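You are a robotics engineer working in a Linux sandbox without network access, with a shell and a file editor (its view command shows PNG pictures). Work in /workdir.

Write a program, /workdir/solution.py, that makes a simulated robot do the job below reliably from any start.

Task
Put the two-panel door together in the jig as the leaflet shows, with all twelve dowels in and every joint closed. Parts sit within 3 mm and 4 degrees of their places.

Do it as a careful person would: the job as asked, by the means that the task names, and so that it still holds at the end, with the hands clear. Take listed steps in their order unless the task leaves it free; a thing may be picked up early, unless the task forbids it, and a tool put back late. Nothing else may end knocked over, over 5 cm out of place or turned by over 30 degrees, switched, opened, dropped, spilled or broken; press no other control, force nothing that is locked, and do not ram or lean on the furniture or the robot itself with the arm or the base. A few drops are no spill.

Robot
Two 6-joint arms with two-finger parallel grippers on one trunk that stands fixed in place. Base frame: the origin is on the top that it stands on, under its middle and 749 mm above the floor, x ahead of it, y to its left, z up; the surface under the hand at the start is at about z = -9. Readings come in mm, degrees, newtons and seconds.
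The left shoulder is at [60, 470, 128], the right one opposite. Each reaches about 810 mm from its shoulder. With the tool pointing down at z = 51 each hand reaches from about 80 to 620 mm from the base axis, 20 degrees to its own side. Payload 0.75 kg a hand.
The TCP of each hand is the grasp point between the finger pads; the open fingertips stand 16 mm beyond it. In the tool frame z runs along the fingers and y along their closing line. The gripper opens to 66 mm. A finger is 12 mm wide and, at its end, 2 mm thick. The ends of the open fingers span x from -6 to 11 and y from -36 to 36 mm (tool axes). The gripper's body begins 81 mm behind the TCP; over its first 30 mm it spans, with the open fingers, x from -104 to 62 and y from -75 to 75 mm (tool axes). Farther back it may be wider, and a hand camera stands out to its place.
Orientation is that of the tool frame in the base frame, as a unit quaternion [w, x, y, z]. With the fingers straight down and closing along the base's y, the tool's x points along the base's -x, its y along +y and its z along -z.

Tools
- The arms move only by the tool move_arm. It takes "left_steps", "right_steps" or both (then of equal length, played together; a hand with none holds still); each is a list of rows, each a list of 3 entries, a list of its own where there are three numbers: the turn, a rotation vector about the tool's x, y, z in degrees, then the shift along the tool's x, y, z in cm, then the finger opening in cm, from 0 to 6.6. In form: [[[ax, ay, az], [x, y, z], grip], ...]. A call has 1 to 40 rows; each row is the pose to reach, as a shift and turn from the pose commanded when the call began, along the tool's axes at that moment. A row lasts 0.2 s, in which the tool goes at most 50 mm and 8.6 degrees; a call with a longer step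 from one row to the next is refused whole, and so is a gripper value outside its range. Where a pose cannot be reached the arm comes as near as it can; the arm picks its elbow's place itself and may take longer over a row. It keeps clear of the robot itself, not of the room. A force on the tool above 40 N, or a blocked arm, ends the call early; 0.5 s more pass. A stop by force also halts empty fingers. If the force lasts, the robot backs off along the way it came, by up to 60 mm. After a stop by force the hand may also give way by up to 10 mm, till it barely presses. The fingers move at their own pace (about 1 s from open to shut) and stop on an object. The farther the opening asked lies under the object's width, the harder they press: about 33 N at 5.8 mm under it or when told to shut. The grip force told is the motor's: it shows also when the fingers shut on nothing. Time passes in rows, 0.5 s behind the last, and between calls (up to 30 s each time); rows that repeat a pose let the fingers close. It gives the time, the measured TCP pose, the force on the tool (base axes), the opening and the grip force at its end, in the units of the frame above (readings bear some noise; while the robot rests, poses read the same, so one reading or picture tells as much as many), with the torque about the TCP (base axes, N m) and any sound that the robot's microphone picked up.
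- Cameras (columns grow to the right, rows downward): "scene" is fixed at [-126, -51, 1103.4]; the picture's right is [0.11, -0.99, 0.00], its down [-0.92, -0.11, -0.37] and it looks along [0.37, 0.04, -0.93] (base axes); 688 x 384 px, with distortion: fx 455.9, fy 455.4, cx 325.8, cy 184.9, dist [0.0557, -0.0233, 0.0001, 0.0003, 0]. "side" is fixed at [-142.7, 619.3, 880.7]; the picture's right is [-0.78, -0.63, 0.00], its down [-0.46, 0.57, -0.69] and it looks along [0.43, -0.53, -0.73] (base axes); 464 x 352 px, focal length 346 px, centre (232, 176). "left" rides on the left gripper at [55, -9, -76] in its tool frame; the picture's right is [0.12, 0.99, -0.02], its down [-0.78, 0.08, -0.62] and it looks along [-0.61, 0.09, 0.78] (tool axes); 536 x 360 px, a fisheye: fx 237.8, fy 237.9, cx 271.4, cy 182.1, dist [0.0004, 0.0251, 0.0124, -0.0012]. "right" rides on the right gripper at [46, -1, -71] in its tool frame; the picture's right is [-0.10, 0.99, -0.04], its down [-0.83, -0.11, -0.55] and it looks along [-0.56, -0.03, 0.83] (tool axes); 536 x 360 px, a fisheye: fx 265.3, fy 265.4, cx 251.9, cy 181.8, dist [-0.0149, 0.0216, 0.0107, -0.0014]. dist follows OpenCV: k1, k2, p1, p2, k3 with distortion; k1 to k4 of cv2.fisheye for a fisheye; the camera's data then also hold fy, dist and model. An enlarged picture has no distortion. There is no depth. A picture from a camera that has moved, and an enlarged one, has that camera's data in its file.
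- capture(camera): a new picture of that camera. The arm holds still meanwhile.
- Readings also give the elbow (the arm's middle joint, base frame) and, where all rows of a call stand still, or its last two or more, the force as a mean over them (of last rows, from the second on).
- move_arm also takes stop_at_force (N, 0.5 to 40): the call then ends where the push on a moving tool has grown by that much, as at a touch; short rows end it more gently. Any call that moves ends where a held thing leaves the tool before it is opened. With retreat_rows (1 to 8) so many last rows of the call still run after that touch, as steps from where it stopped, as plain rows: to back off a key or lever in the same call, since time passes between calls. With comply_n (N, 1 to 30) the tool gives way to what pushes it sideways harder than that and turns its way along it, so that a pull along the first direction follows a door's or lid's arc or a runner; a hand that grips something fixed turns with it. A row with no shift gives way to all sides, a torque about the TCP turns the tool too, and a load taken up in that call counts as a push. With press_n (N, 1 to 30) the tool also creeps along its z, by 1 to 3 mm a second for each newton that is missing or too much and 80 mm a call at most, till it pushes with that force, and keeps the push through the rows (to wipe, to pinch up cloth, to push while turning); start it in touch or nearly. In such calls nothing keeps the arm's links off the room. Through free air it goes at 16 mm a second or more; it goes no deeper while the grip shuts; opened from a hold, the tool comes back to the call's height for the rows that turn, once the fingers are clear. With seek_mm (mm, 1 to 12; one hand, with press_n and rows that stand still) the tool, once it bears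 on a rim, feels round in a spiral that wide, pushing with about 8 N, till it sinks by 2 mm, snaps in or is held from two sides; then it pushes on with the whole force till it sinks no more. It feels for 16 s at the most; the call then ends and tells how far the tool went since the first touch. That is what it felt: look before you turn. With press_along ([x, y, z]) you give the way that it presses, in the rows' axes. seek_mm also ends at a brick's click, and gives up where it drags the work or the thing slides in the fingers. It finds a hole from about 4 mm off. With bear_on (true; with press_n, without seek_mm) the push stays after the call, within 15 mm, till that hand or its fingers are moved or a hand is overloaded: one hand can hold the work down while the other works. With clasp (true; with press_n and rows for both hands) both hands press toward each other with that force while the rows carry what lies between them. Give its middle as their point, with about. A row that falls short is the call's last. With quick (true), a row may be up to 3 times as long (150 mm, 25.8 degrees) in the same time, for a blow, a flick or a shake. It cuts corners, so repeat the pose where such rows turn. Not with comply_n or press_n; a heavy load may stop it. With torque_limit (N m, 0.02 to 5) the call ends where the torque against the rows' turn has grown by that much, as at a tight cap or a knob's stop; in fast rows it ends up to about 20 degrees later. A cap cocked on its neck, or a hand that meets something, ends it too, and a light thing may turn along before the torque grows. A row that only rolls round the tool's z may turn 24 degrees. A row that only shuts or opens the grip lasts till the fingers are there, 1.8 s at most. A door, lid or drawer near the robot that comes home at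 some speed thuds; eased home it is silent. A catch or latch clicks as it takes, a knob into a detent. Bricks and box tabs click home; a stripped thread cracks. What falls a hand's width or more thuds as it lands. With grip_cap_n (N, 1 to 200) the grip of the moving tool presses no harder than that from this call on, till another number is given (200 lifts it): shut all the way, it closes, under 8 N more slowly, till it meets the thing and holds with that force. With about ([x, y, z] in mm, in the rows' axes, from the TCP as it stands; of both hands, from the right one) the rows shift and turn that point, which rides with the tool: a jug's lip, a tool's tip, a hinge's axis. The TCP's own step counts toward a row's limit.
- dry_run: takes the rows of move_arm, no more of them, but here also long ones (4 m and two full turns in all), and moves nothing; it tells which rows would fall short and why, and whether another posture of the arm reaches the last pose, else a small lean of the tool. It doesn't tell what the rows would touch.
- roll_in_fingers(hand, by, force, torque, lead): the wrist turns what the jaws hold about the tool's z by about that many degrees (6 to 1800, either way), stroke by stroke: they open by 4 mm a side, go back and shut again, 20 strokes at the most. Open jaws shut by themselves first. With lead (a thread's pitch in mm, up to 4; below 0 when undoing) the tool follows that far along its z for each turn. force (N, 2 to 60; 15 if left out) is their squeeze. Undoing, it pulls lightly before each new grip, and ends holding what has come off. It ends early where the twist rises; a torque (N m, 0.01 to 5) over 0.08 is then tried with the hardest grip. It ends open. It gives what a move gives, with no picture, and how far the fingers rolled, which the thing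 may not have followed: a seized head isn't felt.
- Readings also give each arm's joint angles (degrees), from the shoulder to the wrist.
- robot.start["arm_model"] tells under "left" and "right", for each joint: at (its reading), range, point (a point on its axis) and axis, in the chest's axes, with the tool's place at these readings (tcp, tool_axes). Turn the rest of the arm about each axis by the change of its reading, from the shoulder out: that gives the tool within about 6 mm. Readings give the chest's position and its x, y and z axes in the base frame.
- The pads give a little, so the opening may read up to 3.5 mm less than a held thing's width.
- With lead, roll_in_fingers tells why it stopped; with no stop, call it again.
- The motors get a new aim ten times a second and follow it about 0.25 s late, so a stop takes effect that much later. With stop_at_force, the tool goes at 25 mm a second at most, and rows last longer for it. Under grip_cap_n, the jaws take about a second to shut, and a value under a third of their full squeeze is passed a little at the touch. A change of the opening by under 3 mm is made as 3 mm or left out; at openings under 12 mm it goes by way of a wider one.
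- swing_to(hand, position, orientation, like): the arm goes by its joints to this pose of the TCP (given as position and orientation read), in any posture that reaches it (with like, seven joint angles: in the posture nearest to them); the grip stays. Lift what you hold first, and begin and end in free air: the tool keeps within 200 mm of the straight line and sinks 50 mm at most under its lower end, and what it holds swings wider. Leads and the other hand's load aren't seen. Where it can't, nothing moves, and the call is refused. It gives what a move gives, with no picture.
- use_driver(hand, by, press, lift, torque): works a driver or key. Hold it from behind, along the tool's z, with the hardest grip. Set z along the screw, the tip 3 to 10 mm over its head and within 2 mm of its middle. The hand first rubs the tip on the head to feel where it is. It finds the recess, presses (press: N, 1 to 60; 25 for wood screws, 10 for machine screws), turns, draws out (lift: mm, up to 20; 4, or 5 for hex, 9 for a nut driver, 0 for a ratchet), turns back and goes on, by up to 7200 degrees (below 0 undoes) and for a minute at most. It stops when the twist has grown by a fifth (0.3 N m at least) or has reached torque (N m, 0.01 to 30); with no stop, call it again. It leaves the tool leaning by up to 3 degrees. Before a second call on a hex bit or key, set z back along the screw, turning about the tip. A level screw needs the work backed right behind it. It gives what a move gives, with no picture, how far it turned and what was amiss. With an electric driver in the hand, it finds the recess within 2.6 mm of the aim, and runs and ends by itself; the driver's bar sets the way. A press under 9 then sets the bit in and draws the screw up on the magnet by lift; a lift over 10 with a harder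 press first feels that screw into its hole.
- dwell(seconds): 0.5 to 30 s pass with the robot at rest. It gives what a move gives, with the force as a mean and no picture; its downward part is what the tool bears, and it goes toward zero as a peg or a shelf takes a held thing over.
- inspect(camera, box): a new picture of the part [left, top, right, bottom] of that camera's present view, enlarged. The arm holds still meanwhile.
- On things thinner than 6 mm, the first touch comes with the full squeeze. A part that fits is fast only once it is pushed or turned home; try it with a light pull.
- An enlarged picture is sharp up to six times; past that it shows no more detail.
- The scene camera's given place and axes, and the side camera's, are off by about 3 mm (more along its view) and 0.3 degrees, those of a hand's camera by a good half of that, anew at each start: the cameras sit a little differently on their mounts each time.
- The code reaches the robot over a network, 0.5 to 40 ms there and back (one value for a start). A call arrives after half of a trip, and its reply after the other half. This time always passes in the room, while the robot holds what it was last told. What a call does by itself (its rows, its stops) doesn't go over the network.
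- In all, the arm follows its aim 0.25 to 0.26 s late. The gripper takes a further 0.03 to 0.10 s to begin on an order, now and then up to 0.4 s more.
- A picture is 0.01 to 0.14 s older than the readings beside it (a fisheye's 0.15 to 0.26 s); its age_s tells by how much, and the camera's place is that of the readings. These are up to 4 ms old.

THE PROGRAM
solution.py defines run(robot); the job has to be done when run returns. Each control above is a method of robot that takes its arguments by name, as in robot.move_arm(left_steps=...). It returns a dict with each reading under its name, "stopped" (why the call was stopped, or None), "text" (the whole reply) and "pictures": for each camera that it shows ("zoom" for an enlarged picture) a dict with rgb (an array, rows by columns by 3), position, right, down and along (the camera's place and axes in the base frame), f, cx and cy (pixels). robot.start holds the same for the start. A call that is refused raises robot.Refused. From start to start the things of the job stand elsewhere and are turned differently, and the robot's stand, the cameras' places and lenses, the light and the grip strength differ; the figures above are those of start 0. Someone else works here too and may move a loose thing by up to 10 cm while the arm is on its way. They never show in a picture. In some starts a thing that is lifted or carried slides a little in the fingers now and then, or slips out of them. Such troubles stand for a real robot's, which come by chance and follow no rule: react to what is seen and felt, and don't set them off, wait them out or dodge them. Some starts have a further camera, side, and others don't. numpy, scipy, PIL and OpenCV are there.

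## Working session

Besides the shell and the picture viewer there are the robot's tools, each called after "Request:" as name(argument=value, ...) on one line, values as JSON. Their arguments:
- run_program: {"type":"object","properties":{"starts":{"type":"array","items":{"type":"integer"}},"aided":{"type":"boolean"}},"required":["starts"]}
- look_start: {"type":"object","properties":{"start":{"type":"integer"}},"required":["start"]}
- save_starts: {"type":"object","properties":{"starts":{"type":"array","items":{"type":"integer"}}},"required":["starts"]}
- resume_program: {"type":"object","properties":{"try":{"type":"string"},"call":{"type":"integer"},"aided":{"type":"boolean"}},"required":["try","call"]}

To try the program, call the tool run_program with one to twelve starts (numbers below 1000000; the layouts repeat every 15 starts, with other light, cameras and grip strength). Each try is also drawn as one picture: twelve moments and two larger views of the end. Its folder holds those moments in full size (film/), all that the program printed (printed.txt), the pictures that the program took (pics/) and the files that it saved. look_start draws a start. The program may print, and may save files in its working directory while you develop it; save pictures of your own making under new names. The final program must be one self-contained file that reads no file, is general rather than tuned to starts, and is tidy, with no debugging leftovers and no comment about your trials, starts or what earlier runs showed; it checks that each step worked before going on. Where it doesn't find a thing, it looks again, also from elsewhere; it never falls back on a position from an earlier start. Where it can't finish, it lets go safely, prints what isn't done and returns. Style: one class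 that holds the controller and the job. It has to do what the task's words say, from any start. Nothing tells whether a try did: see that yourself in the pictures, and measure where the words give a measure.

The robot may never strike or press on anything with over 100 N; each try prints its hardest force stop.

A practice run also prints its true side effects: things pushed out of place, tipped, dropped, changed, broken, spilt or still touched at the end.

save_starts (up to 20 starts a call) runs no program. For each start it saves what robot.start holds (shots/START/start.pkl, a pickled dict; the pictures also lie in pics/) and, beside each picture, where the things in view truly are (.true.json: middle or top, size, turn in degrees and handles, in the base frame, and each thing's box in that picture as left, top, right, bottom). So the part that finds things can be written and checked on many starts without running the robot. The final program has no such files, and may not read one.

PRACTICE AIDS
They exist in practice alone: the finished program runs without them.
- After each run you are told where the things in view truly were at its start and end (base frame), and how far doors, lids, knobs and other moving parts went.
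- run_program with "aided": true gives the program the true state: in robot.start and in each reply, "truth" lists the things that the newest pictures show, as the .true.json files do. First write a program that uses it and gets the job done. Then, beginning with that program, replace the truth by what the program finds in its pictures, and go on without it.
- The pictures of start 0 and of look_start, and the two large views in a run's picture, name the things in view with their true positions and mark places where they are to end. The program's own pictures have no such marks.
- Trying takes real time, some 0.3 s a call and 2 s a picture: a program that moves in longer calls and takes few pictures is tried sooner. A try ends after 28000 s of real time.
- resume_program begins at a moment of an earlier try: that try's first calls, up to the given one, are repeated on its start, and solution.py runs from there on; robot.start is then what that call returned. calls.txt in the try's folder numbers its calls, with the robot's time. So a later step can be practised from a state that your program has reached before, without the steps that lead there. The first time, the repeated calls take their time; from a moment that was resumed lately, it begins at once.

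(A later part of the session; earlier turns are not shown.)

```bash
cd /workdir; cat src/f_job.py
```

```text
# ---------------------------------------------------------------- the job

# Joint angles of the right arm in degrees; the left arm takes their mirror image.
PARKED = (8, -40, 90, 0, 100, 0)
STOCKTAKING = [(84, 0, 121, -40, 54, 120), (56, 42, 49, 6, 106, 144), (50, -16, 114, 41, 51, 69),
               (56, 47, 42, 22, 80, 46), (85, -6, 125, -67, 44, -61), (80, 21, 86, -41, 87, -78),
               (48, 35, 68, 38, 63, -124)]
HOVER = 14.0
ASIDE = 105.0


class DoorBuilder:
    """Drives both arms, keeps track of the parts and builds the door. A step that fails raises RuntimeError."""

    def __init__(self, robot):
        self.robot = robot
        self.rng = np.random.default_rng(1)
        self.arms = [make_arm(name, robot.start) for name in ("left", "right")]
        self.left, self.right = self.arms
        self.overhead = {key: value for key, value in robot.start["pictures"]["scene"].items() if key != "rgb"}
        self.overhead["size"] = np.array(robot.start["pictures"]["scene"]["rgb"].shape[1::-1])
        self.scene = node(camera_pose(self.overhead))
        self.scale, self.shapes = 1.0, kit_shapes(1.0)
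        self.table, self.parts, self.room, self.waists, self.steps = -5.0, [], [], [], []
        self.jig = self.tray = self.door = None
        self.read(robot.start)
        for arm in self.arms:
            self.lose_aim(arm)
        self.furnish(0.0, [(plain_shape((150, 170, 100)), shift(430, -370, 95))])

    # ------------------------------------------------------------ what is where

    def other(self, arm):
        return self.right if arm is self.left else self.left

    def add(self, kind, frame):
        self.parts.append(Rec(kind=kind, T=np.array(frame), holder=None, seat=None, passes=0))
        return self.parts[-1]

    def loose(self, *kinds):
        return [part for part in self.parts if part.kind in kinds and not part.seat]

    def chain_of(self, part, tools=None):
        """A part's pose is given in the hand that holds it, in the door once it is placed, else in the base frame."""
        if part.holder:
            return [tools[part.holder.name] if tools else part.holder.tool, part]
        return [self.door, part.seat.sway, part] if part.seat else [part]

    def where(self, part):
        return chained(self.chain_of(part))

    def furnish(self, yaw, extras):
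        """Lists what the arms must keep off: the table, the walls, their own feet and the camera's pole."""
        wall = pose(rz(yaw), self.right.shoulder) @ shift(0, -102 - 100 * abs(np.sin(yaw)) - 200, 0)
        self.room = [(plain_shape((900, 900, 50)), shift(300, 0, self.table - 50)),
                     (plain_shape((30, 30, 900)), shift()), (plain_shape((50, 50, 40)), shift()),
                     (plain_shape((130, 130, 100)), shift(0, 0, 820)),
                     (plain_shape((900, 200, 900)), wall), (plain_shape((900, 200, 900)), shift(300, 860, 0)),
                     (plain_shape((200, 900, 900)), shift(890, 0, 0))] + extras
        self.room += [(plain_shape((150, 102, 14)), shift(12, arm.shoulder[1], 6)) for arm in self.arms]
        self.waists = [(plain_shape((72, 72, 80)), shift(*arm.shoulder[:2], 70)) for arm in self.arms]

    def obstacles(self, arm, skip=(), extra=(), alone=False, wary=False):
        """The boxes that an arm must keep off.

        With alone, the other arm and its load are left out. With wary, it keeps twice as far from door and robot.
        """
        sturdy, frail = list(self.room), self.waists + list(extra)
        for part in self.parts:
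            if part.holder is not arm and not (alone and part.holder) and not any(part is other for other in skip):
                (frail if part.seat else sturdy).append((self.shapes[part.kind], self.where(part)))
        if not alone:
            frail += arm_bodies(self.other(arm), self.other(arm).q, self.other(arm).gap)
        return boxed(sturdy, frail) if wary else boxed(sturdy + frail)

    def load_points(self, part, in_hand):
        return apply(in_hand, skin(self.shapes[part.kind].solids[0], 18))

    def load_of(self, arm):
        return self.load_points(arm.held, arm.held.T) if arm.held else None

    # ------------------------------------------------------------ moving

    def read(self, reply):
        for arm in self.arms:
            arm.read = read_joints(arm, reply)
            arm.gap = reply[arm.name + "_finger_gap"]
            arm.force = np.array(reply.get(arm.name + "_mean force", reply[arm.name + "_ft_force"]))
        self.apply_offsets()

    def apply_offsets(self):
        for arm in self.arms:
            arm.q = arm.read + arm.offsets
            tool = links(arm, arm.q).tool
            if arm.tool is None or np.abs(twist_between(arm.tool.T, tool) / spread(0.12, 0.07)).max() > 1:
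                arm.tool = node(tool)

    @staticmethod
    def lose_aim(arm):
        """Guesses the aim of an arm that merely holds its place."""
        arm.aim, arm.wear = arm.read - sag(links(arm, arm.read)), np.inf

    def anchor(self, arm, aim):
        """Gives the arm an aim close by in base coordinates. Rows build on the last aim, so its errors add up."""
        tool = links(arm.nominal, aim).tool
        like = np.insert(aim * arm.signs / DEG, 2, 0).tolist()
        try:
            self.read(self.robot.swing_to(hand=arm.name, position=tool[:3, 3].tolist(), like=like,
                                          orientation=np.roll(Rotation.from_matrix(tool[:3, :3]).as_quat(), 1).tolist()))
        except self.robot.Refused:
            return
        arm.aim, arm.wear = aim, 0

    def aims(self, arm, path, forces=0.0):
        """What to ask of the soft joints so that they follow a path against weight and friction and exert forces."""
        out, before = [], arm.q
        point, weight = (arm.held.T[:3, 3], WEIGHTS[arm.held.kind]) if arm.held else (FINGERTIP, 0.0)
        for q, after, force in zip(path, list(path[1:]) + [path[-1]], np.zeros((len(path), 3)) + forces):
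            chain = links(arm, q)
            droop = sag(chain) - (force + weight * EZ) @ jacobian(chain, apply(chain.tool, point))[:3] / STIFFNESS
            arm.heading = np.clip(arm.heading + (q - before) / (0.06 * DEG), -1, 1)
            out.append(q - arm.offsets - droop + arm.bias + arm.heading * DEAD_BAND + EXTRA_LAG * (after - q) / 0.2)
            before = q
        return out

    def play(self, arm, aims, **options):
        """Sends joint aims as rows. Gives the reason if the robot stopped them early."""
        rows = [arm.aim]
        for aim in aims:
            step = twist_between(links(arm, rows[-1]).tool, links(arm, aim).tool) / spread(42, 7.8)
            rows += list(np.linspace(rows[-1], aim, int(np.linalg.norm(step.reshape(2, 3), axis=1).max()) + 2)[1:])
        for first in range(1, len(rows), 40):
            batch = rows[first:first + 40]
            twists = [twist_between(links(arm, arm.aim).tool, links(arm, aim).tool) for aim in batch]
            steps = [[(twist[3:] / DEG).tolist(), (twist[:3] / 10).tolist(), arm.grip / 10] for twist in twists]
            reply = self.robot.move_arm(**{arm.name + "_steps": steps}, **options)
            self.read(reply)
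            arm.aim, arm.wear = batch[-1], arm.wear + 1
            if reply["stopped"] or "out of reach" in reply["text"]:
                self.lose_aim(arm)
                return reply["stopped"] or "out of reach"
        return None

    def follow(self, arm, path, step):
        rows = paced(arm, path, step)
        stopped = self.play(arm, self.aims(arm, rows + rows[-1:]))
        if stopped:
            raise RuntimeError(f"the {arm.name} arm was stopped: {stopped}")

    @staticmethod
    def learn(arm, goal):
        """Averages how far an arm strays from its goals hereabouts; it must stand in free air."""
        arm.bias = arm.bias + max(1 / (arm.samples + 1.5), 0.25) * np.clip(goal - arm.q, -DEG, DEG)
        arm.samples += 1

    def go(self, arm, goal, margins):
        """Takes an arm to these joint angles round all that is known, slowly where room is short. Tells if it could."""
        boxes, load = self.obstacles(arm, wary=True), self.load_of(arm)

        def rooms(q):
            return clearances(arm, q, arm.gap, boxes, load)

        for wanted in margins:
            path = find_path(arm.q, goal, rooms, self.rng, wanted)
            if path:
                arm.bias, arm.samples = np.zeros(6), 0
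                self.follow(arm, path, lambda q: np.clip(0.9 * rooms(q).min(), 10, 26 if arm.held else 36))
                if arm.wear > 40 and rooms(arm.q).min() > 15:
                    self.anchor(arm, arm.aim)
                self.learn(arm, goal)
                return True
        return False

    def make_way(self, arm, q, margin):
        """Parks the other arm if it is idle and within the margin of where this one is going."""
        partner = self.other(arm)
        boxes = boxed(arm_bodies(partner, partner.q, partner.gap))
        if not partner.held and clearance(arm, q, arm.gap, boxes, self.load_of(arm)) < margin:
            self.park(partner)

    def travel(self, arm, goal):
        """Takes an arm to these joint angles; the other arm gives way if it must."""
        if reach_of(arm.q, goal) < 4:
            return
        arm.base = arm.footing
        self.apply_offsets()
        self.make_way(arm, goal, 30)
        if self.go(arm, goal, (20,)):
            return
        self.make_way(arm, goal, np.inf)
        if not self.go(arm, goal, (20, 13)):
            self.park(arm)
            if not self.go(arm, goal, (20, 13, 8)):
                raise RuntimeError(f"the {arm.name} arm has no free way")

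    @staticmethod
    def mirrored(arm, degrees):
        return np.array(degrees) * DEG * arm.signs

    def park(self, arm):
        goal = self.mirrored(arm, PARKED)
        if reach_of(arm.q, goal) > 30 and not self.go(arm, goal, (20, 13, 8)):
            raise RuntimeError(f"the {arm.name} arm has no free way back")

    # ------------------------------------------------------------ looking

    def zoom(self, camera, lens, pixels, least):
        middle = (pixels.min(axis=0) + pixels.max(axis=0)) / 2
        half = np.maximum(pixels.max(axis=0) - middle, least / 2)
        middle = np.clip(middle, 10, lens["size"] - 10)
        box = np.r_[np.maximum(middle - half, 0), np.minimum(middle + half, lens["size"])]
        return self.robot.inspect(camera=camera, box=[int(edge) for edge in box])["pictures"]["zoom"]

    def staged(self, view):
        view.things = [(self.shapes[part.kind], self.chain_of(part, view.tools)) for part in self.parts]
        return view

    def view_of(self, picture, chain, owner=None):
        screens = []
        for arm in self.arms:
            hand = hand_of(arm, arm.gap)
            screens.append((hand.fingers if arm is owner else hand, [arm.tool]))
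            screens += [(shape, [node(frame)]) for shape, frame in arm_bodies(arm, arm.q, arm.gap)[:2]]
        view = make_view(picture, chain, [], screens)
        view.arm, view.tools = owner, {arm.name: arm.tool for arm in self.arms}
        return self.staged(view)

    def overview(self, points):
        """An enlarged picture of these points from the scene camera."""
        local = apply(inv(self.scene.T), points)
        pixels = local[:, :2] / local[:, 2:] * self.overhead["f"] + [self.overhead["cx"], self.overhead["cy"]]
        return self.view_of(self.zoom("scene", self.overhead, pixels, 64), [self.scene])

    def look(self, arm, points, least=150):
        """An enlarged picture of these points from a hand's camera."""
        local = apply(inv(arm.tool.T @ arm.camera), points)
        angles = np.arctan2(np.linalg.norm(local[:, :2], axis=1), local[:, 2])[:, None]
        pixels = unit(local[:, :2]) * angles * arm.lens["f"] + [arm.lens["cx"], arm.lens["cy"]]
        picture = self.zoom(arm.name, arm.lens, pixels, least)
        lens = inv(links(arm.nominal, arm.read).tool) @ camera_pose(picture)
        mount = twisted(inv(arm.tool.T) @ links(arm, arm.q).tool, arm.mount)
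        view = self.view_of(picture, [arm.tool, node(mount @ lens)], arm)
        view.read, view.lens = arm.read, lens
        return view

    def look_ahead(self, arm):
        ahead = [(x, y, 100) for x in (-5, -110) for y in (-95, 95)]
        return self.look(arm, apply(arm.tool.T, arm.camera[:3, 3] + ahead))

    def viewpoint(self, arm, points, ways, ranges, extra=()):
        """The best joint angles from which a free hand sees the points, or None.

        ways lists (direction toward the camera, cost); the hand keeps off the extra bodies.
        """
        middle, options = points.mean(axis=0), []
        for (way, cost), (rank, distance) in itertools.product(ways, enumerate(ranges)):
            level = unit(np.cross(way, EZ))
            for roll in np.arange(8) * np.pi / 4:
                axes = np.c_[np.cross(level, -way), level, -way] @ rz(roll) @ ry(13 * DEG)
                q = joints_for(arm, pose(axes, middle + way * distance - axes @ arm.camera[:3, 3]))
                if q is not None:
                    options.append((cost + 0.4 * rank + strain(q) + reach_of(arm.q, q) / 1500 + self.rng.uniform(0, 0.1), q))
        partner = arm_bodies(self.other(arm), self.other(arm).q, self.other(arm).gap)
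        boxes = self.obstacles(arm, extra=extra, wary=True)
        bodies = [(self.shapes[part.kind], self.where(part)) for part in self.parts]
        bodies = [(shape, [node(frame)]) for shape, frame in bodies + partner]
        best = (np.inf, None)
        for cost, q in sorted(options, key=lambda option: option[0]):
            if cost > best[0]:
                break
            if clearance(arm, q, arm.gap, boxes) > 16:
                cost += 3 * blocked(apply(links(arm, q).tool, arm.camera[:3, 3]), points, bodies).mean()
                best = min(best, (cost, q), key=lambda option: option[0])
        return best[1]

    def visit(self, arm, points, bearing, rise, ranges, extra=(), least=150):
        """Looks at points with a free hand from about this bearing and height angle (degrees)."""
        ways = [(rz((bearing + a) * DEG) @ ry(-np.clip(rise + b, -5, 85) * DEG) @ EX, (a / 40) ** 2 + (b / 25) ** 2)
                for a in range(-45, 46, 15) for b in (-12, 0, 12, 24)]
        q = self.viewpoint(arm, points, ways, ranges, extra)
        if q is None:
            return []
        self.travel(arm, q)
        return [self.look(arm, points, least)]

    def corners(self, parts, grow=0.0):
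        points = np.concatenate([apply(self.where(part), self.shapes[part.kind].solids[0].corners) for part in parts])
        return points + unit(points - points.mean(axis=0)) * grow

    # ------------------------------------------------------------ taking stock

    def area(self, x_from, x_to, y_from, y_to, height=0.0):
        return np.array(list(itertools.product((x_from, x_to), (y_from, y_to), (self.table, self.table + height))))

    def resize(self, scale, views):
        self.scale, self.shapes = scale, kit_shapes(scale)
        for view in views:
            self.staged(view)

    def find_kit(self):
        """Finds jig, parts and leaflet in pictures of the scene camera."""
        wide = self.overview(self.area(110, 640, -500, 560))
        searches = [("jig", 6, (425, 66), (220, 400, -110, 110), np.arange(76, 105, 1.5), 1, 0),
                    ("stock", 15, (180, 64), (130, 400, -480, -220), np.arange(75, 106, 3), 1, 0),
                    ("plank", 14, (384, 40), (80, 520, -170, 170), np.arange(60, 121, 1.5), 2, 1),
                    ("slat", 19, (173, 40), (180, 450, 150, 560), np.arange(-36, 37, 3), 3, 1)]
        self.parts = []
        for kind, height, size, region, yaws, count, pale in searches:
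            slabs = find_slabs(wide, self.table + height, size, region, yaws * DEG, count, pale)
            if len(slabs) < count:
                raise RuntimeError("not all of the kit can be seen")
            for _, x, y, yaw in slabs:
                lying = rz(yaw + (kind == "slat") * np.pi / 2) @ rx(np.pi / 2)
                self.add(kind, pose(lying, (x, y, self.table + height - 5.5)) if pale else pose(rz(yaw), (x, y, self.table)))
        self.jig, self.tray = self.parts[:2]
        views = [self.overview(self.corners(self.loose(*kinds), 20)) for kinds in (("jig", "plank"), ("slat",))]
        views.append(self.overview(self.area(self.tray.T[0, 3] - 50, 540, *self.tray.T[1, 3] + [-120, 120], 190)))
        trials, guesses = [], [part.T for part in self.parts]
        for scale in np.arange(0.9, 1.07, 0.01):
            self.resize(scale, views)
            for part, guess in zip(self.parts, guesses):
                part.T = guess
                search(views, part, twist_grid(resting_spread(guess, 8, 0, 0, 2), 2.0, 1 * DEG), 2)
            result = fit(views, [(part, resting_spread(part.T, 3, 0, 0, 1)) for part in self.parts], (3, 2))
            trials.append((support(result.traces)[0], scale, [part.T for part in self.parts]))
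        _, scale, frames = max(trials, key=lambda trial: trial[0])
        for part, frame in zip(self.parts, frames):
            part.T = frame
        self.resize(scale, views)
        self.find_panels(views[2])
        leaflet = find_leaflet(wide, self.table)
        if leaflet is None:
            raise RuntimeError("the leaflet cannot be seen")
        foot, yaw, width = leaflet
        self.leaflet = (plain_shape((100, max(width, 450) / 2 + 15, 170)), pose(rz(yaw) @ ry(18 * DEG), foot) @ shift(85, 0, 150))
        self.furnish(np.arctan2(-self.jig.T[0, 0], self.jig.T[1, 0]), [self.leaflet])
        return views

    def find_panels(self, view):
        axes = self.jig.T[:3, :3]
        guess = pose(axes, (self.tray.T[0, 3] + 165, self.tray.T[1, 3], self.table + 100 * self.scale))
        rack = self.add("rack", guess @ shift(z=-100 * self.scale))
        best = (-1.0, None, None)
        for spacing, lean in itertools.product(range(56, 73, 4), (-2 * DEG, 2 * DEG)):
            pair = [node(pose(rx(lean), (0, side * spacing / 2, 100 * self.scale))) for side in (-1, 1)]
            view.things = [(self.shapes["panel"], [rack, link]) for link in pair]
            rack.T = guess @ shift(z=-100 * self.scale)
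            search([view], rack, twist_grid(spread([60, 75, 0], 0), 3.0, 1), 3)
            search([view], rack, twist_grid(spread([8, 8, 0], 0), 1.0, 1), 2)
            result = fit([view], [(link, spread([2, 3, 1], [2, 0.2, 0.5])) for link in pair], (4, 3, 2))
            best = max(best, (support(result.traces)[0], rack.T, pair), key=lambda trial: trial[0])
        rack.T = best[1]
        for link in best[2]:
            self.add("panel", rack.T @ link.T)
        self.staged(view)

    def take_stock(self):
        """Finds the kit, then looks at it with both hands to learn how far their joint readings are off."""
        for arm in self.arms:
            raised = joints_for(arm, shift(z=40) @ arm.tool.T, 0.3)
            self.anchor(arm, arm.q if raised is None else raised)
        for arm in self.arms:
            self.park(arm)
        overviews = self.find_kit()
        views = []
        for arm in self.arms:
            for degrees in STOCKTAKING:
                q = self.mirrored(arm, degrees)
                if clearance(arm, q, arm.gap, self.obstacles(arm)) > 20:
                    self.travel(arm, q)
                    views.append(self.look_ahead(arm))
            self.park(arm)
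        for view in views:
            link = node(np.eye(4))
            view.chain.append(link)
            search([view], link, twist_grid(spread(0, [10, 10, 8]), 1, np.array([0.85, 0.85, 2]) * DEG), 4)
            search([view], link, twist_grid(spread(10, [3, 3, 1.5]), [10, 10, 5], np.array([0.75, 0.75, 1.5]) * DEG), 2.5)
            view.support = support(fit([view], [(link, spread(20, 5))], (5, 3, 2)).traces)[0]
            view.chain[0].T = chained(view.chain) @ inv(view.chain[1].T)
            view.chain.pop()
        self.calibrate(views, overviews, (6, 4, 3), [view for view in views if view.support > 0.55])
        self.calibrate(views, overviews, (6, 4, 3, 2))
        slats = self.corners(self.loose("slat"), 10)
        views += self.visit(self.left, slats, 100, 45, (230, 280))
        views += self.visit(self.left, slats, -100, 45, (230, 280))
        views += self.visit(self.right, self.corners([self.tray], 20), 120, 55, (220, 270))
        views += self.visit(self.right, self.corners(self.loose("panel"), 15), 120, 40, (300, 350))
        for reaches in ((8, 5, 3, 2), (3, 2)):
            self.calibrate(views, overviews, reaches)
        self.table = self.jig.T[2, 3]
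        self.furnish(np.arctan2(-self.jig.T[0, 0], self.jig.T[1, 0]), [self.leaflet])
        self.sort_out(views + overviews)
        self.door = node(self.jig.T @ shift(z=JIG_FLOOR * self.scale))
        return views, overviews

    def sort_out(self, views):
        """Tells by their grooves which way round stiles and rails lie and which rail is the twin; lists the dowels."""
        def grooves(part):
            found = [groove_evidence(views, part, self.shapes[part.kind], side) for side in (-1, 1)]
            return [np.clip(mark - 0.2, -0.2, 0.2) * min(weight / 60, 1) for mark, weight in found]

        twin = max(self.loose("slat"), key=lambda part: min(grooves(part)))
        for part in self.loose("plank", "slat"):
            back, front = grooves(part)
            part.T = part.T @ pose(ry(np.pi * (back > front)))
            part.kind = "stile" if part.kind == "plank" else "twin" if part is twin else "rail"
        self.tray.kind = "tray"
        for seat in dowel_seats(self.scale):
            self.add("dowel", self.tray.T @ shift(*seat))

    def calibrate(self, views, overviews, reaches, trusted=None):
        """Fits joint offsets, camera mounts, the kit's size and all its places to the pictures at once."""
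        sizes = np.r_[np.array([0.7, 0.7, 0.7, 2.5, 2.5, 2.5]) * DEG, spread(1.7, 0.17), spread(1.7, 0.35)]
        chains = [links(view.arm, view.read + view.arm.offsets) for view in views]
        free = [(view.chain[0], spread(0.25, 0.06), chain.tool) for view, chain in zip(views, chains)]
        free.append((self.scene, spread([4, 4, 8], 0.35), camera_pose(self.overhead)))
        for part in self.parts:
            if part.kind in ("jig", "stock", "rack"):
                free.append((part, resting_spread(part.T, 12, 8, 0.01, 2), levelled(part.T)))
            else:
                free.append((part, resting_spread(part.T, 12, 8, 2, 2)))
        shared = np.zeros((len(free), 6, 37))
        for rows, view, chain in zip(shared, views, chains):
            rates = np.kron(np.eye(2), chain.tool[:3, :3].T) @ jacobian(chain, chain.tool[:3, 3])
            first = 18 * (view.arm is self.right)
            rows[:, first:first + 18] = np.c_[rates, np.eye(6), carried(inv(chain.tool) @ view.arm.base)] * sizes
        for rows, view in zip(shared, views + overviews[:1]):
            rows[:3, 36] = -0.015 * view.chain[0].T[:3, :3].T @ chained(view.chain)[:3, 3]
        result = fit((trusted or views) + overviews, free, reaches, shared=shared.reshape(-1, 37))
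        for arm, errors in zip(self.arms, result.sources[:36].reshape(2, 18) * sizes):
            arm.offsets, arm.mount = arm.offsets + errors[:6], arm.mount + errors[6:12]
            arm.base = arm.footing = twisted(arm.base, errors[12:])
        growth = 1 + 0.015 * result.sources[36]
        for link in self.parts + [self.scene]:
            link.T = pose(link.T[:3, :3], link.T[:3, 3] * growth)
        for view in views:
            view.chain[0].T = links(view.arm, view.read + view.arm.offsets).tool
            view.chain[1].T = twisted(np.eye(4), view.arm.mount) @ view.lens
        self.resize(self.scale * growth, views + overviews)
        self.apply_offsets()
        return result
```

```bash
cd /workdir; cat src/g_plan.py src/i_build.py
```

```text
    # ------------------------------------------------------------ choosing grasps

    def grasps(self, arm, kind):
        half = HALVES[kind] * self.scale
        boxes, out = boxed([(plain_shape(half), np.eye(4))]), []
        for grasp in grasp_fan(kind, half, self.scale):
            hand = hand_of(arm, grasp.width)
            if distances(apply(grasp.T, hand.points[hand.pads > 0]), boxes).min() > 9:
                out.append(grasp)
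        return out

    @staticmethod
    def cheapest(arm, tools, gap, rise, boxes, least=1.0):
        """Of these tool poses, the cost and index of the one that is best come down to from rise above."""
        options = []
        for index, tool in enumerate(tools):
            ends = [joints_for(arm, shift(z=height) @ tool, 4 * DEG * (least < 1)) for height in (0, rise)]
            if ends[0] is not None and ends[1] is not None and reach_of(*ends) < 100 + 3 * rise:
                options.append((3 * max(strain(q) for q in ends) + 0.02 * (ends[0][3:] ** 2).sum(), index, ends))
        best = (np.inf, 0)
        for cost, index, (low, high) in sorted(options, key=lambda option: option[0]):
            room = np.inf
            for share in (0, 0.3, 1):
                if room > least and cost < best[0]:
                    room = min(room, clearance(arm, low + (high - low) * share, gap, boxes))
            if least < room < np.inf:
                best = min(best, (cost + 2 / max(room, 1) + max(1 - room, 0) / 2, index))
        return best

    def set_down(self, arm, grasp, seat, boxes):
        """The cost of setting a part into its seat with this grasp, and the symmetry to use."""
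        short = 3.0 * (seat.kind == "dowel")
        tools = [shift(z=short) @ self.door.T @ seat.T @ twin @ grasp.T for twin in SYMMETRIES[seat.kind]]
        cost, index = self.cheapest(arm, tools, opened(grasp.width), seat.depth + HOVER - short, boxes, grasp.least)
        if seat.kind == "dowel":
            cost = 1.5 * cost + 4 * (1 + tools[index][2, 2])
        elif cost < np.inf:
            away = joints_for(arm, tools[index] @ shift(z=-grasp.back))
            cost += 8 * (away is None or clearance(arm, away, opened(grasp.width), boxes) < 22 + 3 * grasp.least)
        return cost + 2 * grasp.cost, SYMMETRIES[seat.kind][index]

    @staticmethod
    def grasp_of(part):
        """The grasp in which a part is held. It has to do with less room than one that can still be chosen."""
        return changed(part.holder.grasp, T=inv(part.T), cost=0, least=-3.0 * (part.kind == "dowel"))

    def meeting(self, part, holds):
        """The cost and pose of the best place to pass a part between two (arm, grasp) holds."""
        holds = sorted(holds, key=lambda hold: hold[0].name)
        options = []
        for frame in meeting_poses(*[grasp.T for _, grasp in holds]):
            angles = [joints_for(arm, frame @ grasp.T @ shift(z=-back)) for arm, grasp in holds for back in (0, grasp.back)]
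            if all(q is not None for q in angles) and max(reach_of(*angles[:2]), reach_of(*angles[2:])) < 260:
                wrists = sum(0.02 * (q[3:] ** 2).sum() for q in angles[::2])
                pivoting = sum((np.cross(grasp.T[:3, 3] + 10 * grasp.T[:3, 2], frame[2, :3]) @ grasp.T[:3, 1]
                                * WEIGHTS[part.kind] / 60) ** 2 for _, grasp in holds)
                options.append((sum(strain(q) for q in angles) / 2 + wrists + pivoting + frame[2, 3] / 1000, frame, angles))
        boxes = self.obstacles(holds[0][0], skip=[part], alone=True, wary=True)
        for cost, frame, angles in sorted(options, key=lambda option: option[0])[:30]:
            if all(clearance(arm, near, opened(grasp.width), boxes, self.load_points(part, inv(grasp.T))) > 22
                   and clearance(arm, back, opened(grasp.width), boxes) > 18
                   for (arm, grasp), near, back in zip(holds, angles[::2], angles[1::2])):
                return cost, frame
        return np.inf, None

    def relays(self, part, starts, goals):
        """Ways to pass a part from a start hold to a goal hold of the other arm, the cheap ones first."""
        pairs = [(start.cost + goal.cost, start, goal) for start in starts for goal in goals if start.arm is not goal.arm]
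        for cost, start, goal in sorted(pairs, key=lambda pair: pair[0])[:3000]:
            takes = [changed(goal.grasp, T=twin @ goal.grasp.T) for twin in SYMMETRIES[part.kind]]
            takes = [take for take in takes if take.T[:3, 2] @ start.grasp.T[:3, 2] < 0.6]
            for take in sorted(takes, key=lambda take: take.T[:3, 2] @ start.grasp.T[:3, 2]
                               + 0.3 * abs(take.T[:3, 1] @ start.grasp.T[:3, 1]))[:4]:
                room = hands_apart(start.arm, start.grasp, goal.arm, take)
                if room > (2 if part.kind == "dowel" else 10):
                    effort, frame = self.meeting(part, [(start.arm, start.grasp), (goal.arm, take)])
                    if frame is not None:
                        yield Rec(cost=cost + effort + 2 + 5 / (room + 5), start=start, take=take, frame=frame)

    def holds(self, part):
        """The ways to hold a part that can be had at once: the present one, or all that take it where it lies."""
        if part.holder:
            return [Rec(arm=part.holder, grasp=self.grasp_of(part), cost=0)]
        found = []
        for arm in self.arms:
            boxes = self.obstacles(arm, skip=[part], alone=True)
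            for grasp in self.grasps(arm, part.kind):
                tools = [self.where(part) @ twin @ grasp.T for twin in SYMMETRIES[part.kind]]
                tools = [tool for tool in tools if tool[2, 2] < -0.4]
                cost, index = self.cheapest(arm, tools, opened(grasp.width), grasp.rise, boxes, grasp.least)
                if cost < np.inf:
                    hold = changed(grasp, T=inv(self.where(part)) @ tools[index], least=1.0)
                    found.append(Rec(arm=arm, grasp=hold, cost=cost + grasp.cost))
        return found

    def hold_for(self, part, goal):
        """The best hold with which one hand moves a part from where it is to a pose close by."""
        holds = self.holds(part)
        for hold in holds:
            boxes = self.obstacles(hold.arm, skip=[part], alone=True)
            hold.cost += self.cheapest(hold.arm, [goal @ hold.grasp.T], opened(hold.grasp.width), STANDOFF, boxes)[0]
        if all(hold.cost == np.inf for hold in holds):
            raise RuntimeError(f"no hand can get at the {part.kind}")
        return min(holds, key=lambda hold: hold.cost)

    def plan(self, part, seat):
        """The next move that brings a part nearer to its seat: a hold to start from and, maybe, a hand-over; or None."""
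        starts, goals, spares, plans = [hold for hold in self.holds(part) if hold.grasp.cost < LIFTABLE], [], [], []
        for arm in self.arms:
            boxes = self.obstacles(arm, skip=[part], alone=True)
            plans += [Rec(cost=start.cost + self.set_down(arm, start.grasp, seat, boxes)[0], start=start, take=None)
                      for start in starts if start.arm is arm]
            for grasp in self.grasps(arm, part.kind):
                if grasp.cost < LIFTABLE:
                    spares.append(Rec(arm=arm, grasp=grasp, cost=grasp.cost + 10))
                    goals.append(Rec(arm=arm, grasp=grasp, cost=self.set_down(arm, grasp, seat, boxes)[0]))
        goals = [goal for goal in goals if goal.cost < np.inf]
        plans = [plan for plan in plans if plan.cost < np.inf]
        if not plans or min(plan.cost for plan in plans) > 3 + 4 * part.passes:
            plans += itertools.islice(self.relays(part, starts, goals), 6)
        if not plans and goals:
            plans += itertools.islice(self.relays(part, starts, spares), 6)
        return min(plans, key=lambda plan: plan.cost, default=None)

    def seats(self):
        """The leaflet's steps. A seat has a pose in the door, a depth and a sway, which a rail shares with its top dowels."""
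        outer, rail, pin = np.mean(HOLES[1:]), 2 * STILE[2] + RAIL[2], DOWEL[2]
        holes = (HOLES[0], -HOLES[0], HOLES[2], HOLES[1], -HOLES[1], -HOLES[2])
        steps = [("stile", 0, STILE[2], JIG_TOP - JIG_FLOOR, None)]
        steps += [("dowel", x, rail - RAIL[2], pin, None) for x in holes]
        steps += [("twin", 0, rail, pin, None), ("rail", -outer, rail, pin, None), ("rail", outer, rail, pin, rz(np.pi))]
        steps += [("panel", x, rail - RAIL[2] - GROOVE_DEPTH + PANEL[2], 2 * RAIL[2] + GROOVE_DEPTH, None)
                  for x in (outer / 2, -outer / 2)]
        steps += [("dowel", x, rail + RAIL[2] + pin - RAIL_HOLE, RAIL_HOLE, None) for x in holes]
        steps += [("stile", 0, 2 * rail - STILE[2], 2 * pin - RAIL_HOLE, rx(np.pi))]
        seats = [Rec(kind=kind, T=pose(rotation, np.array([x, 0, z]) * self.scale), depth=depth * self.scale,
                     sway=node(np.eye(4)), part=None, height=np.inf, pressed=False, done=False)
                 for kind, x, z, depth, rotation in steps]
        for seat in seats[12:18]:
            seat.sway = min(seats[7:10], key=lambda under: abs(under.T - seat.T)[0, 3]).sway
        return seats

    # ------------------------------------------------------------ setbacks, and the job as a whole

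    def back_off(self, arm):
        """Takes an arm out of a tight spot, back or up as gives more room."""
        boxes, load, start = self.obstacles(arm), self.load_of(arm), arm.tool.T

        def room(way):
            path = [joints_for(arm, shift(*way * share) @ start, 7 * DEG) for share in (0.25, 0.5, 1)]
            return sum(-99 if q is None else clearance(arm, q, arm.gap, boxes, load) for q in path)

        if clearance(arm, arm.q, arm.gap, boxes, load) < 12:
            self.glide(arm, shift(*max([30 * EZ, -STANDOFF * start[:3, 2], 0 * EZ], key=room)) @ start, 5)

    def regroup(self, seat):
        """After a setback, frees the hands and finds out what they still hold."""
        for arm in sorted(self.arms, key=lambda arm: bool(arm.held)):
            if not arm.held:
                self.set_grip(arm, arm.grip or opened(arm.gap))
            elif arm.held.kind == seat.kind and self.is_started(arm.held, seat):
                self.let_go(arm, seat)
            self.back_off(arm)

    def fill(self, seat):
        setback = None
        for _ in range(18):
            try:
                if setback:
                    self.regroup(seat)
                setback = self.advance(seat)
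            except (RuntimeError, self.robot.Refused) as trouble:
                print(f"Setback: {trouble}.")
                self.note("setback")
                setback = trouble
            if seat.done:
                return
        raise RuntimeError(setback or f"the {seat.kind} does not go home")
```

```bash
cd /workdir; sed -n 1,240p src/h_work.py
```

```text
    # ------------------------------------------------------------ fine moves

    @staticmethod
    def joints(arm, tool):
        q = joints_for(arm, tool, 7 * DEG)
        if q is None:
            raise RuntimeError(f"the {arm.name} hand cannot reach its aim")
        return q

    def glide(self, arm, tool, step=12):
        """Moves the tool along a straight line, as far as the arm reaches."""
        twist = twist_between(arm.tool.T, tool)
        shares = np.linspace(0, 1, int(np.linalg.norm(twist[:3]) / 10) + 2)[1:]
        path = [arm.q] + [joints_for(arm, twisted(arm.tool.T, twist * share), 7 * DEG) for share in shares]
        path = list(itertools.takewhile(lambda q: q is not None, path))
        if len(path) <= len(shares) / 2 + 0.5:
            raise RuntimeError(f"the {arm.name} hand cannot reach its aim")
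        self.follow(arm, path, lambda q: step)

    def approach(self, arm, tool, step=12):
        self.glide(arm, tool, step)
        self.learn(arm, self.joints(arm, tool))

    def nudge(self, arm, tool, tolerance):
        """Corrects the resting arm till its pads are within the tolerance of their aim."""
        goal, extra = self.joints(arm, tool), np.zeros(6)
        for attempt in range(8):
            if np.linalg.norm((apply(arm.tool.T, PAD) - apply(tool, PAD)) * [1, 1, 0.6]) < tolerance * (1 + 0.15 * attempt):
                return
            extra = np.clip(extra + 0.3 * (goal - arm.q), -0.5 * DEG, 0.5 * DEG)
            self.play(arm, self.aims(arm, [goal]) + extra)

    def stir(self, arm, tool, heights, radius=0.0, push=0.0, wring=(0, 0, 0)):
        """Takes the tool through these heights over a pose while it circles, or turns to and fro once by wring.

        Gives how far from that pose the held part, or else the fingertips, end up.
        """
        point = arm.held.T[:3, 3] if arm.held else FINGERTIP
        centre, rows = apply(tool, point), []
        for row, height in enumerate(heights, 1):
            moved = shift(*rz(1.1 * row) @ EX * radius * (row < len(heights)) + centre + height * EZ)
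            swing = np.multiply(wring, np.sin(2 * np.pi * row / len(heights)))
            poses = [moved @ pose(turn(swing * share)) @ shift(*-centre) @ tool for share in (1, 0.6, 0.3, 0)]
            rows.append(self.joints(arm, next((p for p in poses if joints_for(arm, p, 4 * DEG) is not None), poses[-1])))
        arm.overloaded = self.play(arm, self.aims(arm, rows, -push * EZ))
        self.note("stir", arm, apply(arm.tool.T, point) - centre, push)
        return apply(arm.tool.T, point) - centre

    def rehearse(self, arm, tool, height):
        """Comes down to a little over a pose, as it will come down on it, to learn how the arm strays."""
        now = (apply(arm.tool.T, PAD) - apply(tool, PAD))[2]
        self.stir(arm, tool, np.r_[np.linspace(now, height + 2.5, 4)[1:], np.linspace(height + 2, height, 6)], 0.5)
        self.learn(arm, self.joints(arm, shift(z=height) @ tool))

    def strokes(self, arm, tool, most, enough, wring=(0, 0, 0), way=-1):
        """Moves the tool down (or up) to a pose with as much force as it takes; yields after each stroke.

        It also ends where the tool has come to a stand close to that pose.
        """
        lefts, force, steer = [(tool[2, 3] - arm.tool.T[2, 3]) * way], 2.0, np.zeros(3)
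        while lefts[-1] > enough and force <= most:
            heights = way * (min(lefts[-1] + 1, 3.5) * np.r_[0.5, np.ones(11 if np.any(wring) else 1)] - lefts[-1])
            offset = self.stir(arm, shift(*steer) @ tool, heights, 0, -way * force, wring) + steer
            lefts.append(-way * offset[2])
            at_stop = len(lefts) > 5 and lefts[-3] - lefts[-1] < 0.25 and lefts[-1] < min(lefts[2] - 1, 3.2)
            if arm.overloaded or at_stop or abs(arm.force[2]) > 34 or np.hypot(*offset[:2]) > 5:
                return
            force += min(1.5 + force / 4, 4.5, (38 - abs(arm.force[2])) / 2.5) * (lefts[-2] - lefts[-1] < 1.5)
            steer = np.clip(steer - 0.5 * offset * [1, 1, 0], -6, 6)
            yield

    def drive(self, arm, tool, most, enough=0.5, **manner):
        """Makes strokes till they end. Gives the way that is left."""
        list(self.strokes(arm, tool, most, enough, **manner))
        return abs(tool[2, 3] - arm.tool.T[2, 3])

    @staticmethod
    def wring(arm):
        """The twist, with a little rocking, that frees a pinched dowel in a tight hole."""
        axes = arm.tool.T[:3, :3]
        return (axes[2, 2] ** 2 * 18 * EZ + 1.5 * np.cross(EZ, axes[:, 1])) * DEG

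    def set_grip(self, arm, gap):
        if gap != arm.grip:
            arm.grip = gap
            self.play(arm, [arm.aim] * 2)

    # ------------------------------------------------------------ measuring

    def around(self, middle, half):
        return middle + (np.array(list(itertools.product((-1, 1), repeat=3))) * half) @ self.jig.T[:3, :3].T

    def measure(self, views, free, reaches, only=None, seek=0.0):
        """Fits parts to the views, and with them the door's lean and the small errors that the arms have just here."""
        tools = [view.chain[0] for view in views] + [arm.tool for arm in self.arms if arm.held]
        free = list({id(tool): (tool, spread(0.7, 0.12), tool.T) for tool in tools}.values()) + list(free)
        if self.steps[0].done:
            free.append((self.door, spread([0.6, 0.2, 0.2], [0.5, 0.03, 0.06]), self.jig.T @ shift(z=JIG_FLOOR * self.scale)))
        for view in views if seek else []:
            slips = twist_grid(spread([seek, seek, 0], 0), 0.5, 1) @ carried(view.chain[1].T).T
            search([self.staged(view)], view.chain[0], slips, 3, only)
        fit([self.staged(view) for view in views], free, reaches, only)
        for arm in self.arms:
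            arm.base = arm.tool.T @ inv(links(arm, arm.q).tool) @ arm.base

    def settle(self, views, part, doubt, twists, others=(), guesses=()):
        """Fits the scene and then a part, each from several beginnings. Gives how well the part then agrees."""
        rest = [other for other in self.parts if other is not part]
        nodes = [view.chain[0] for view in views] + [arm.tool for arm in self.arms] + [self.door, part]
        nodes += [entry[0] for entry in others]
        views = [self.staged(view) for view in views]
        before, start, results = [link.T for link in nodes], part.T, []
        for lean, seek in ((1.2, 1.5), (0, 4), (1.2, 0)):
            restore(nodes, before)
            search(views, self.door, twist_grid(spread(0, [lean * self.steps[0].done, 0, 0]), 1, 0.06 * DEG), 6, rest)
            self.measure(views, others, (6, 4, 2) if lean and seek else (10, 8, 4, 2), rest, seek)
            trials = []
            for guess, candidates in [(start, twists[:1]), (start, twists)] + [(guess, twists) for guess in guesses]:
                part.T = guess
                search(views, part, candidates, 4, [part])
                fit(views, [(part, doubt)], (12, 6, 3), [part])
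                trials.append((agreement(views, part) - 0.04 * (len(candidates) > 1), part.T))
            part.T = max(trials, key=lambda trial: trial[0])[1]
            self.measure(views, [(part, doubt)] + list(others), (4, 2))
            merit = (agreement(views, part) + 2 * np.mean([agreement([view], credit=0.5) for view in views])) / 3
            results.append((merit, [link.T for link in nodes], [arm.base for arm in self.arms]))
            if merit > 0.93:
                break
        _, frames, (self.left.base, self.right.base) = max(results, key=lambda result: result[0])
        restore(nodes, frames)
        self.note("settled", views, part, start, results)
        return agreement(views, part)

    def settle_in_hand(self, views, part, others=()):
        """Fits a held part, which may have slid between the pads or pivoted about them."""
        to_part = carried(inv(part.T) @ shift(*PAD))
        step, angle = (0.5, 1.5 * DEG) if part.kind == "dowel" else (1.0, 0.4 * DEG)
        twists = twist_grid(spread([9 * step, 0, 9 * step], [0, 12, 0]), step, angle)
        return self.settle(views, part, to_part * spread([2, 0.4, 2], [1, 3, 1]), twists @ to_part.T, others)

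    def own_view(self, arm, part):
        if part.kind == "dowel":
            return self.look(arm, self.around(self.where(part)[:3, 3] - 8 * EZ, [20, 20, 28]), 110)
        return self.look_ahead(arm)

    def watch(self, arm, points, before, extra):
        """Looks at points with the free hand, across the earlier lines of sight."""
        middle, ways = points.mean(axis=0), []
        sights = [unit(chained(view.chain)[:3, 3] - middle) for view in before]
        for bearing, rise in itertools.product(range(0, 360, 15), (12, 25, 40)):
            way = rz(bearing * DEG) @ ry(-rise * DEG) @ EX
            alike = max([0.0] + [abs(way @ sight) for sight in sights])
            ways.append((way, ((rise - 22) / 30) ** 2 + 3 * alike ** 4 + 1.5 * (way @ self.jig.T[:3, 0]) ** 8))
        q = self.viewpoint(arm, points, ways, (150, 220, 300, 400), extra)
        if q is None:
            return []
        self.set_grip(arm, WIDE_OPEN)
        try:
            self.travel(arm, q)
        except RuntimeError as trouble:
            print(f"One look is left out: {trouble}.")
            return []
        return [self.look(arm, points, 90)]

    # ------------------------------------------------------------ taking and passing parts

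    def close_on(self, arm, part, grasp):
        """Shuts the fingers that stand round a part and counts it as held."""
        frame = self.where(part)
        self.nudge(arm, frame @ grasp.T, 0.8 if part.kind == "dowel" else 1.2)
        self.set_grip(arm, 0.0)
        if not max(grasp.width - 4, 1.5) < arm.gap < grasp.width + 2:
            raise RuntimeError(f"the {part.kind} is not in the fingers")
        self.adopt(arm, part, self.where(part))
        arm.grasp = grasp

    def adopt(self, arm, part, frame):
        """Counts a part as held; the pads have centred and squared it."""
        in_hand = inv(arm.tool.T) @ frame
        across = in_hand[1, :3] * [1, 1, 0] if part.kind == "dowel" else np.round(in_hand[1, :3])
        in_hand = pose(turn(np.cross(in_hand[:3, :3] @ unit(across), EY))) @ in_hand
        in_hand[1, 3] = 0
        if part.holder:
            part.holder.held = None
        part.T, part.holder, arm.held = in_hand, arm, part

    def take(self, arm, part, grasp):
        """Comes down on a part, with a last look at it, and shuts the fingers."""
        self.set_grip(arm, opened(grasp.width))
        self.make_way(arm, self.joints(arm, self.where(part) @ grasp.T), 40)
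        self.travel(arm, self.joints(arm, shift(z=grasp.rise) @ self.where(part) @ grasp.T))
        twists = twist_grid(resting_spread(part.T, 5, 0, 0, 0), 0.5, 1)
        if self.settle([self.own_view(arm, part)], part, resting_spread(part.T, 2, 0.7, 1.5, 1), twists) < 0.45:
            raise RuntimeError(f"the {part.kind} is not where it was")
        self.approach(arm, shift(z=grasp.rise - 20) @ self.where(part) @ grasp.T)
        self.glide(arm, self.where(part) @ grasp.T, 6)
        self.close_on(arm, part, grasp)

    def pick(self, arm, part, grasp):
        self.take(arm, part, grasp)
        start = arm.tool.T
        if part.kind == "dowel":
            self.glide(arm, shift(z=8) @ start, 4)
            if arm.tool.T[2, 3] < start[2, 3] + 4 and self.drive(arm, shift(z=16) @ start, 20, 1, wring=self.wring(arm), way=1) > 5:
                raise RuntimeError("the dowel does not come out")
        self.glide(arm, shift(z=STANDOFF) @ start, 8)

    def withdraw(self, arm, part):
        """Opens the fingers and draws them off a part, back or up as there is room."""
        self.set_grip(arm, opened(arm.grasp.width))
        boxes, start = self.obstacles(arm, skip=[part]), arm.tool.T
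        up, back = EZ * arm.grasp.rise, -start[:3, 2] * arm.grasp.back
        ways = [back] if part.holder else [back, up + 0.3 * back] if part.seat and part.kind != "dowel" else [0.7 * up]

        def room(way):
            path = [joints_for(arm, shift(*way * share) @ start, 7 * DEG) for share in (0.5, 1)]
            return min(-99 if q is None else min(clearance(arm, q, arm.gap, boxes), 5) for q in path)

        self.glide(arm, shift(*max(ways, key=room)) @ start, 9)

    def let_go(self, arm, seat=None):
        """Leaves the held part where it is, without strain in the arm."""
        part = arm.held
        self.play(arm, self.aims(arm, [arm.q]))
        frame = self.where(part)
        part.holder, part.seat, arm.held = None, seat, None
        part.T = inv(chained(self.chain_of(part)[:-1])) @ frame
        if seat:
            seat.part = part
        self.withdraw(arm, part)

    def set_aside(self, part):
        """Lays a stile down so far from the jig that a hand can take it even when the door stands."""
        lying = inv(self.jig.T) @ part.T
        goal = self.jig.T @ pose(np.round(lying[:3, :3]), (lying[0, 3], np.copysign(ASIDE, lying[1, 3]), 9 * self.scale))
        hold = self.hold_for(part, goal)
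        self.take(hold.arm, part, hold.grasp)
        self.glide(hold.arm, shift(z=8) @ hold.arm.tool.T, 5)
        self.glide(hold.arm, shift(z=8) @ goal @ inv(part.T), 6)
```

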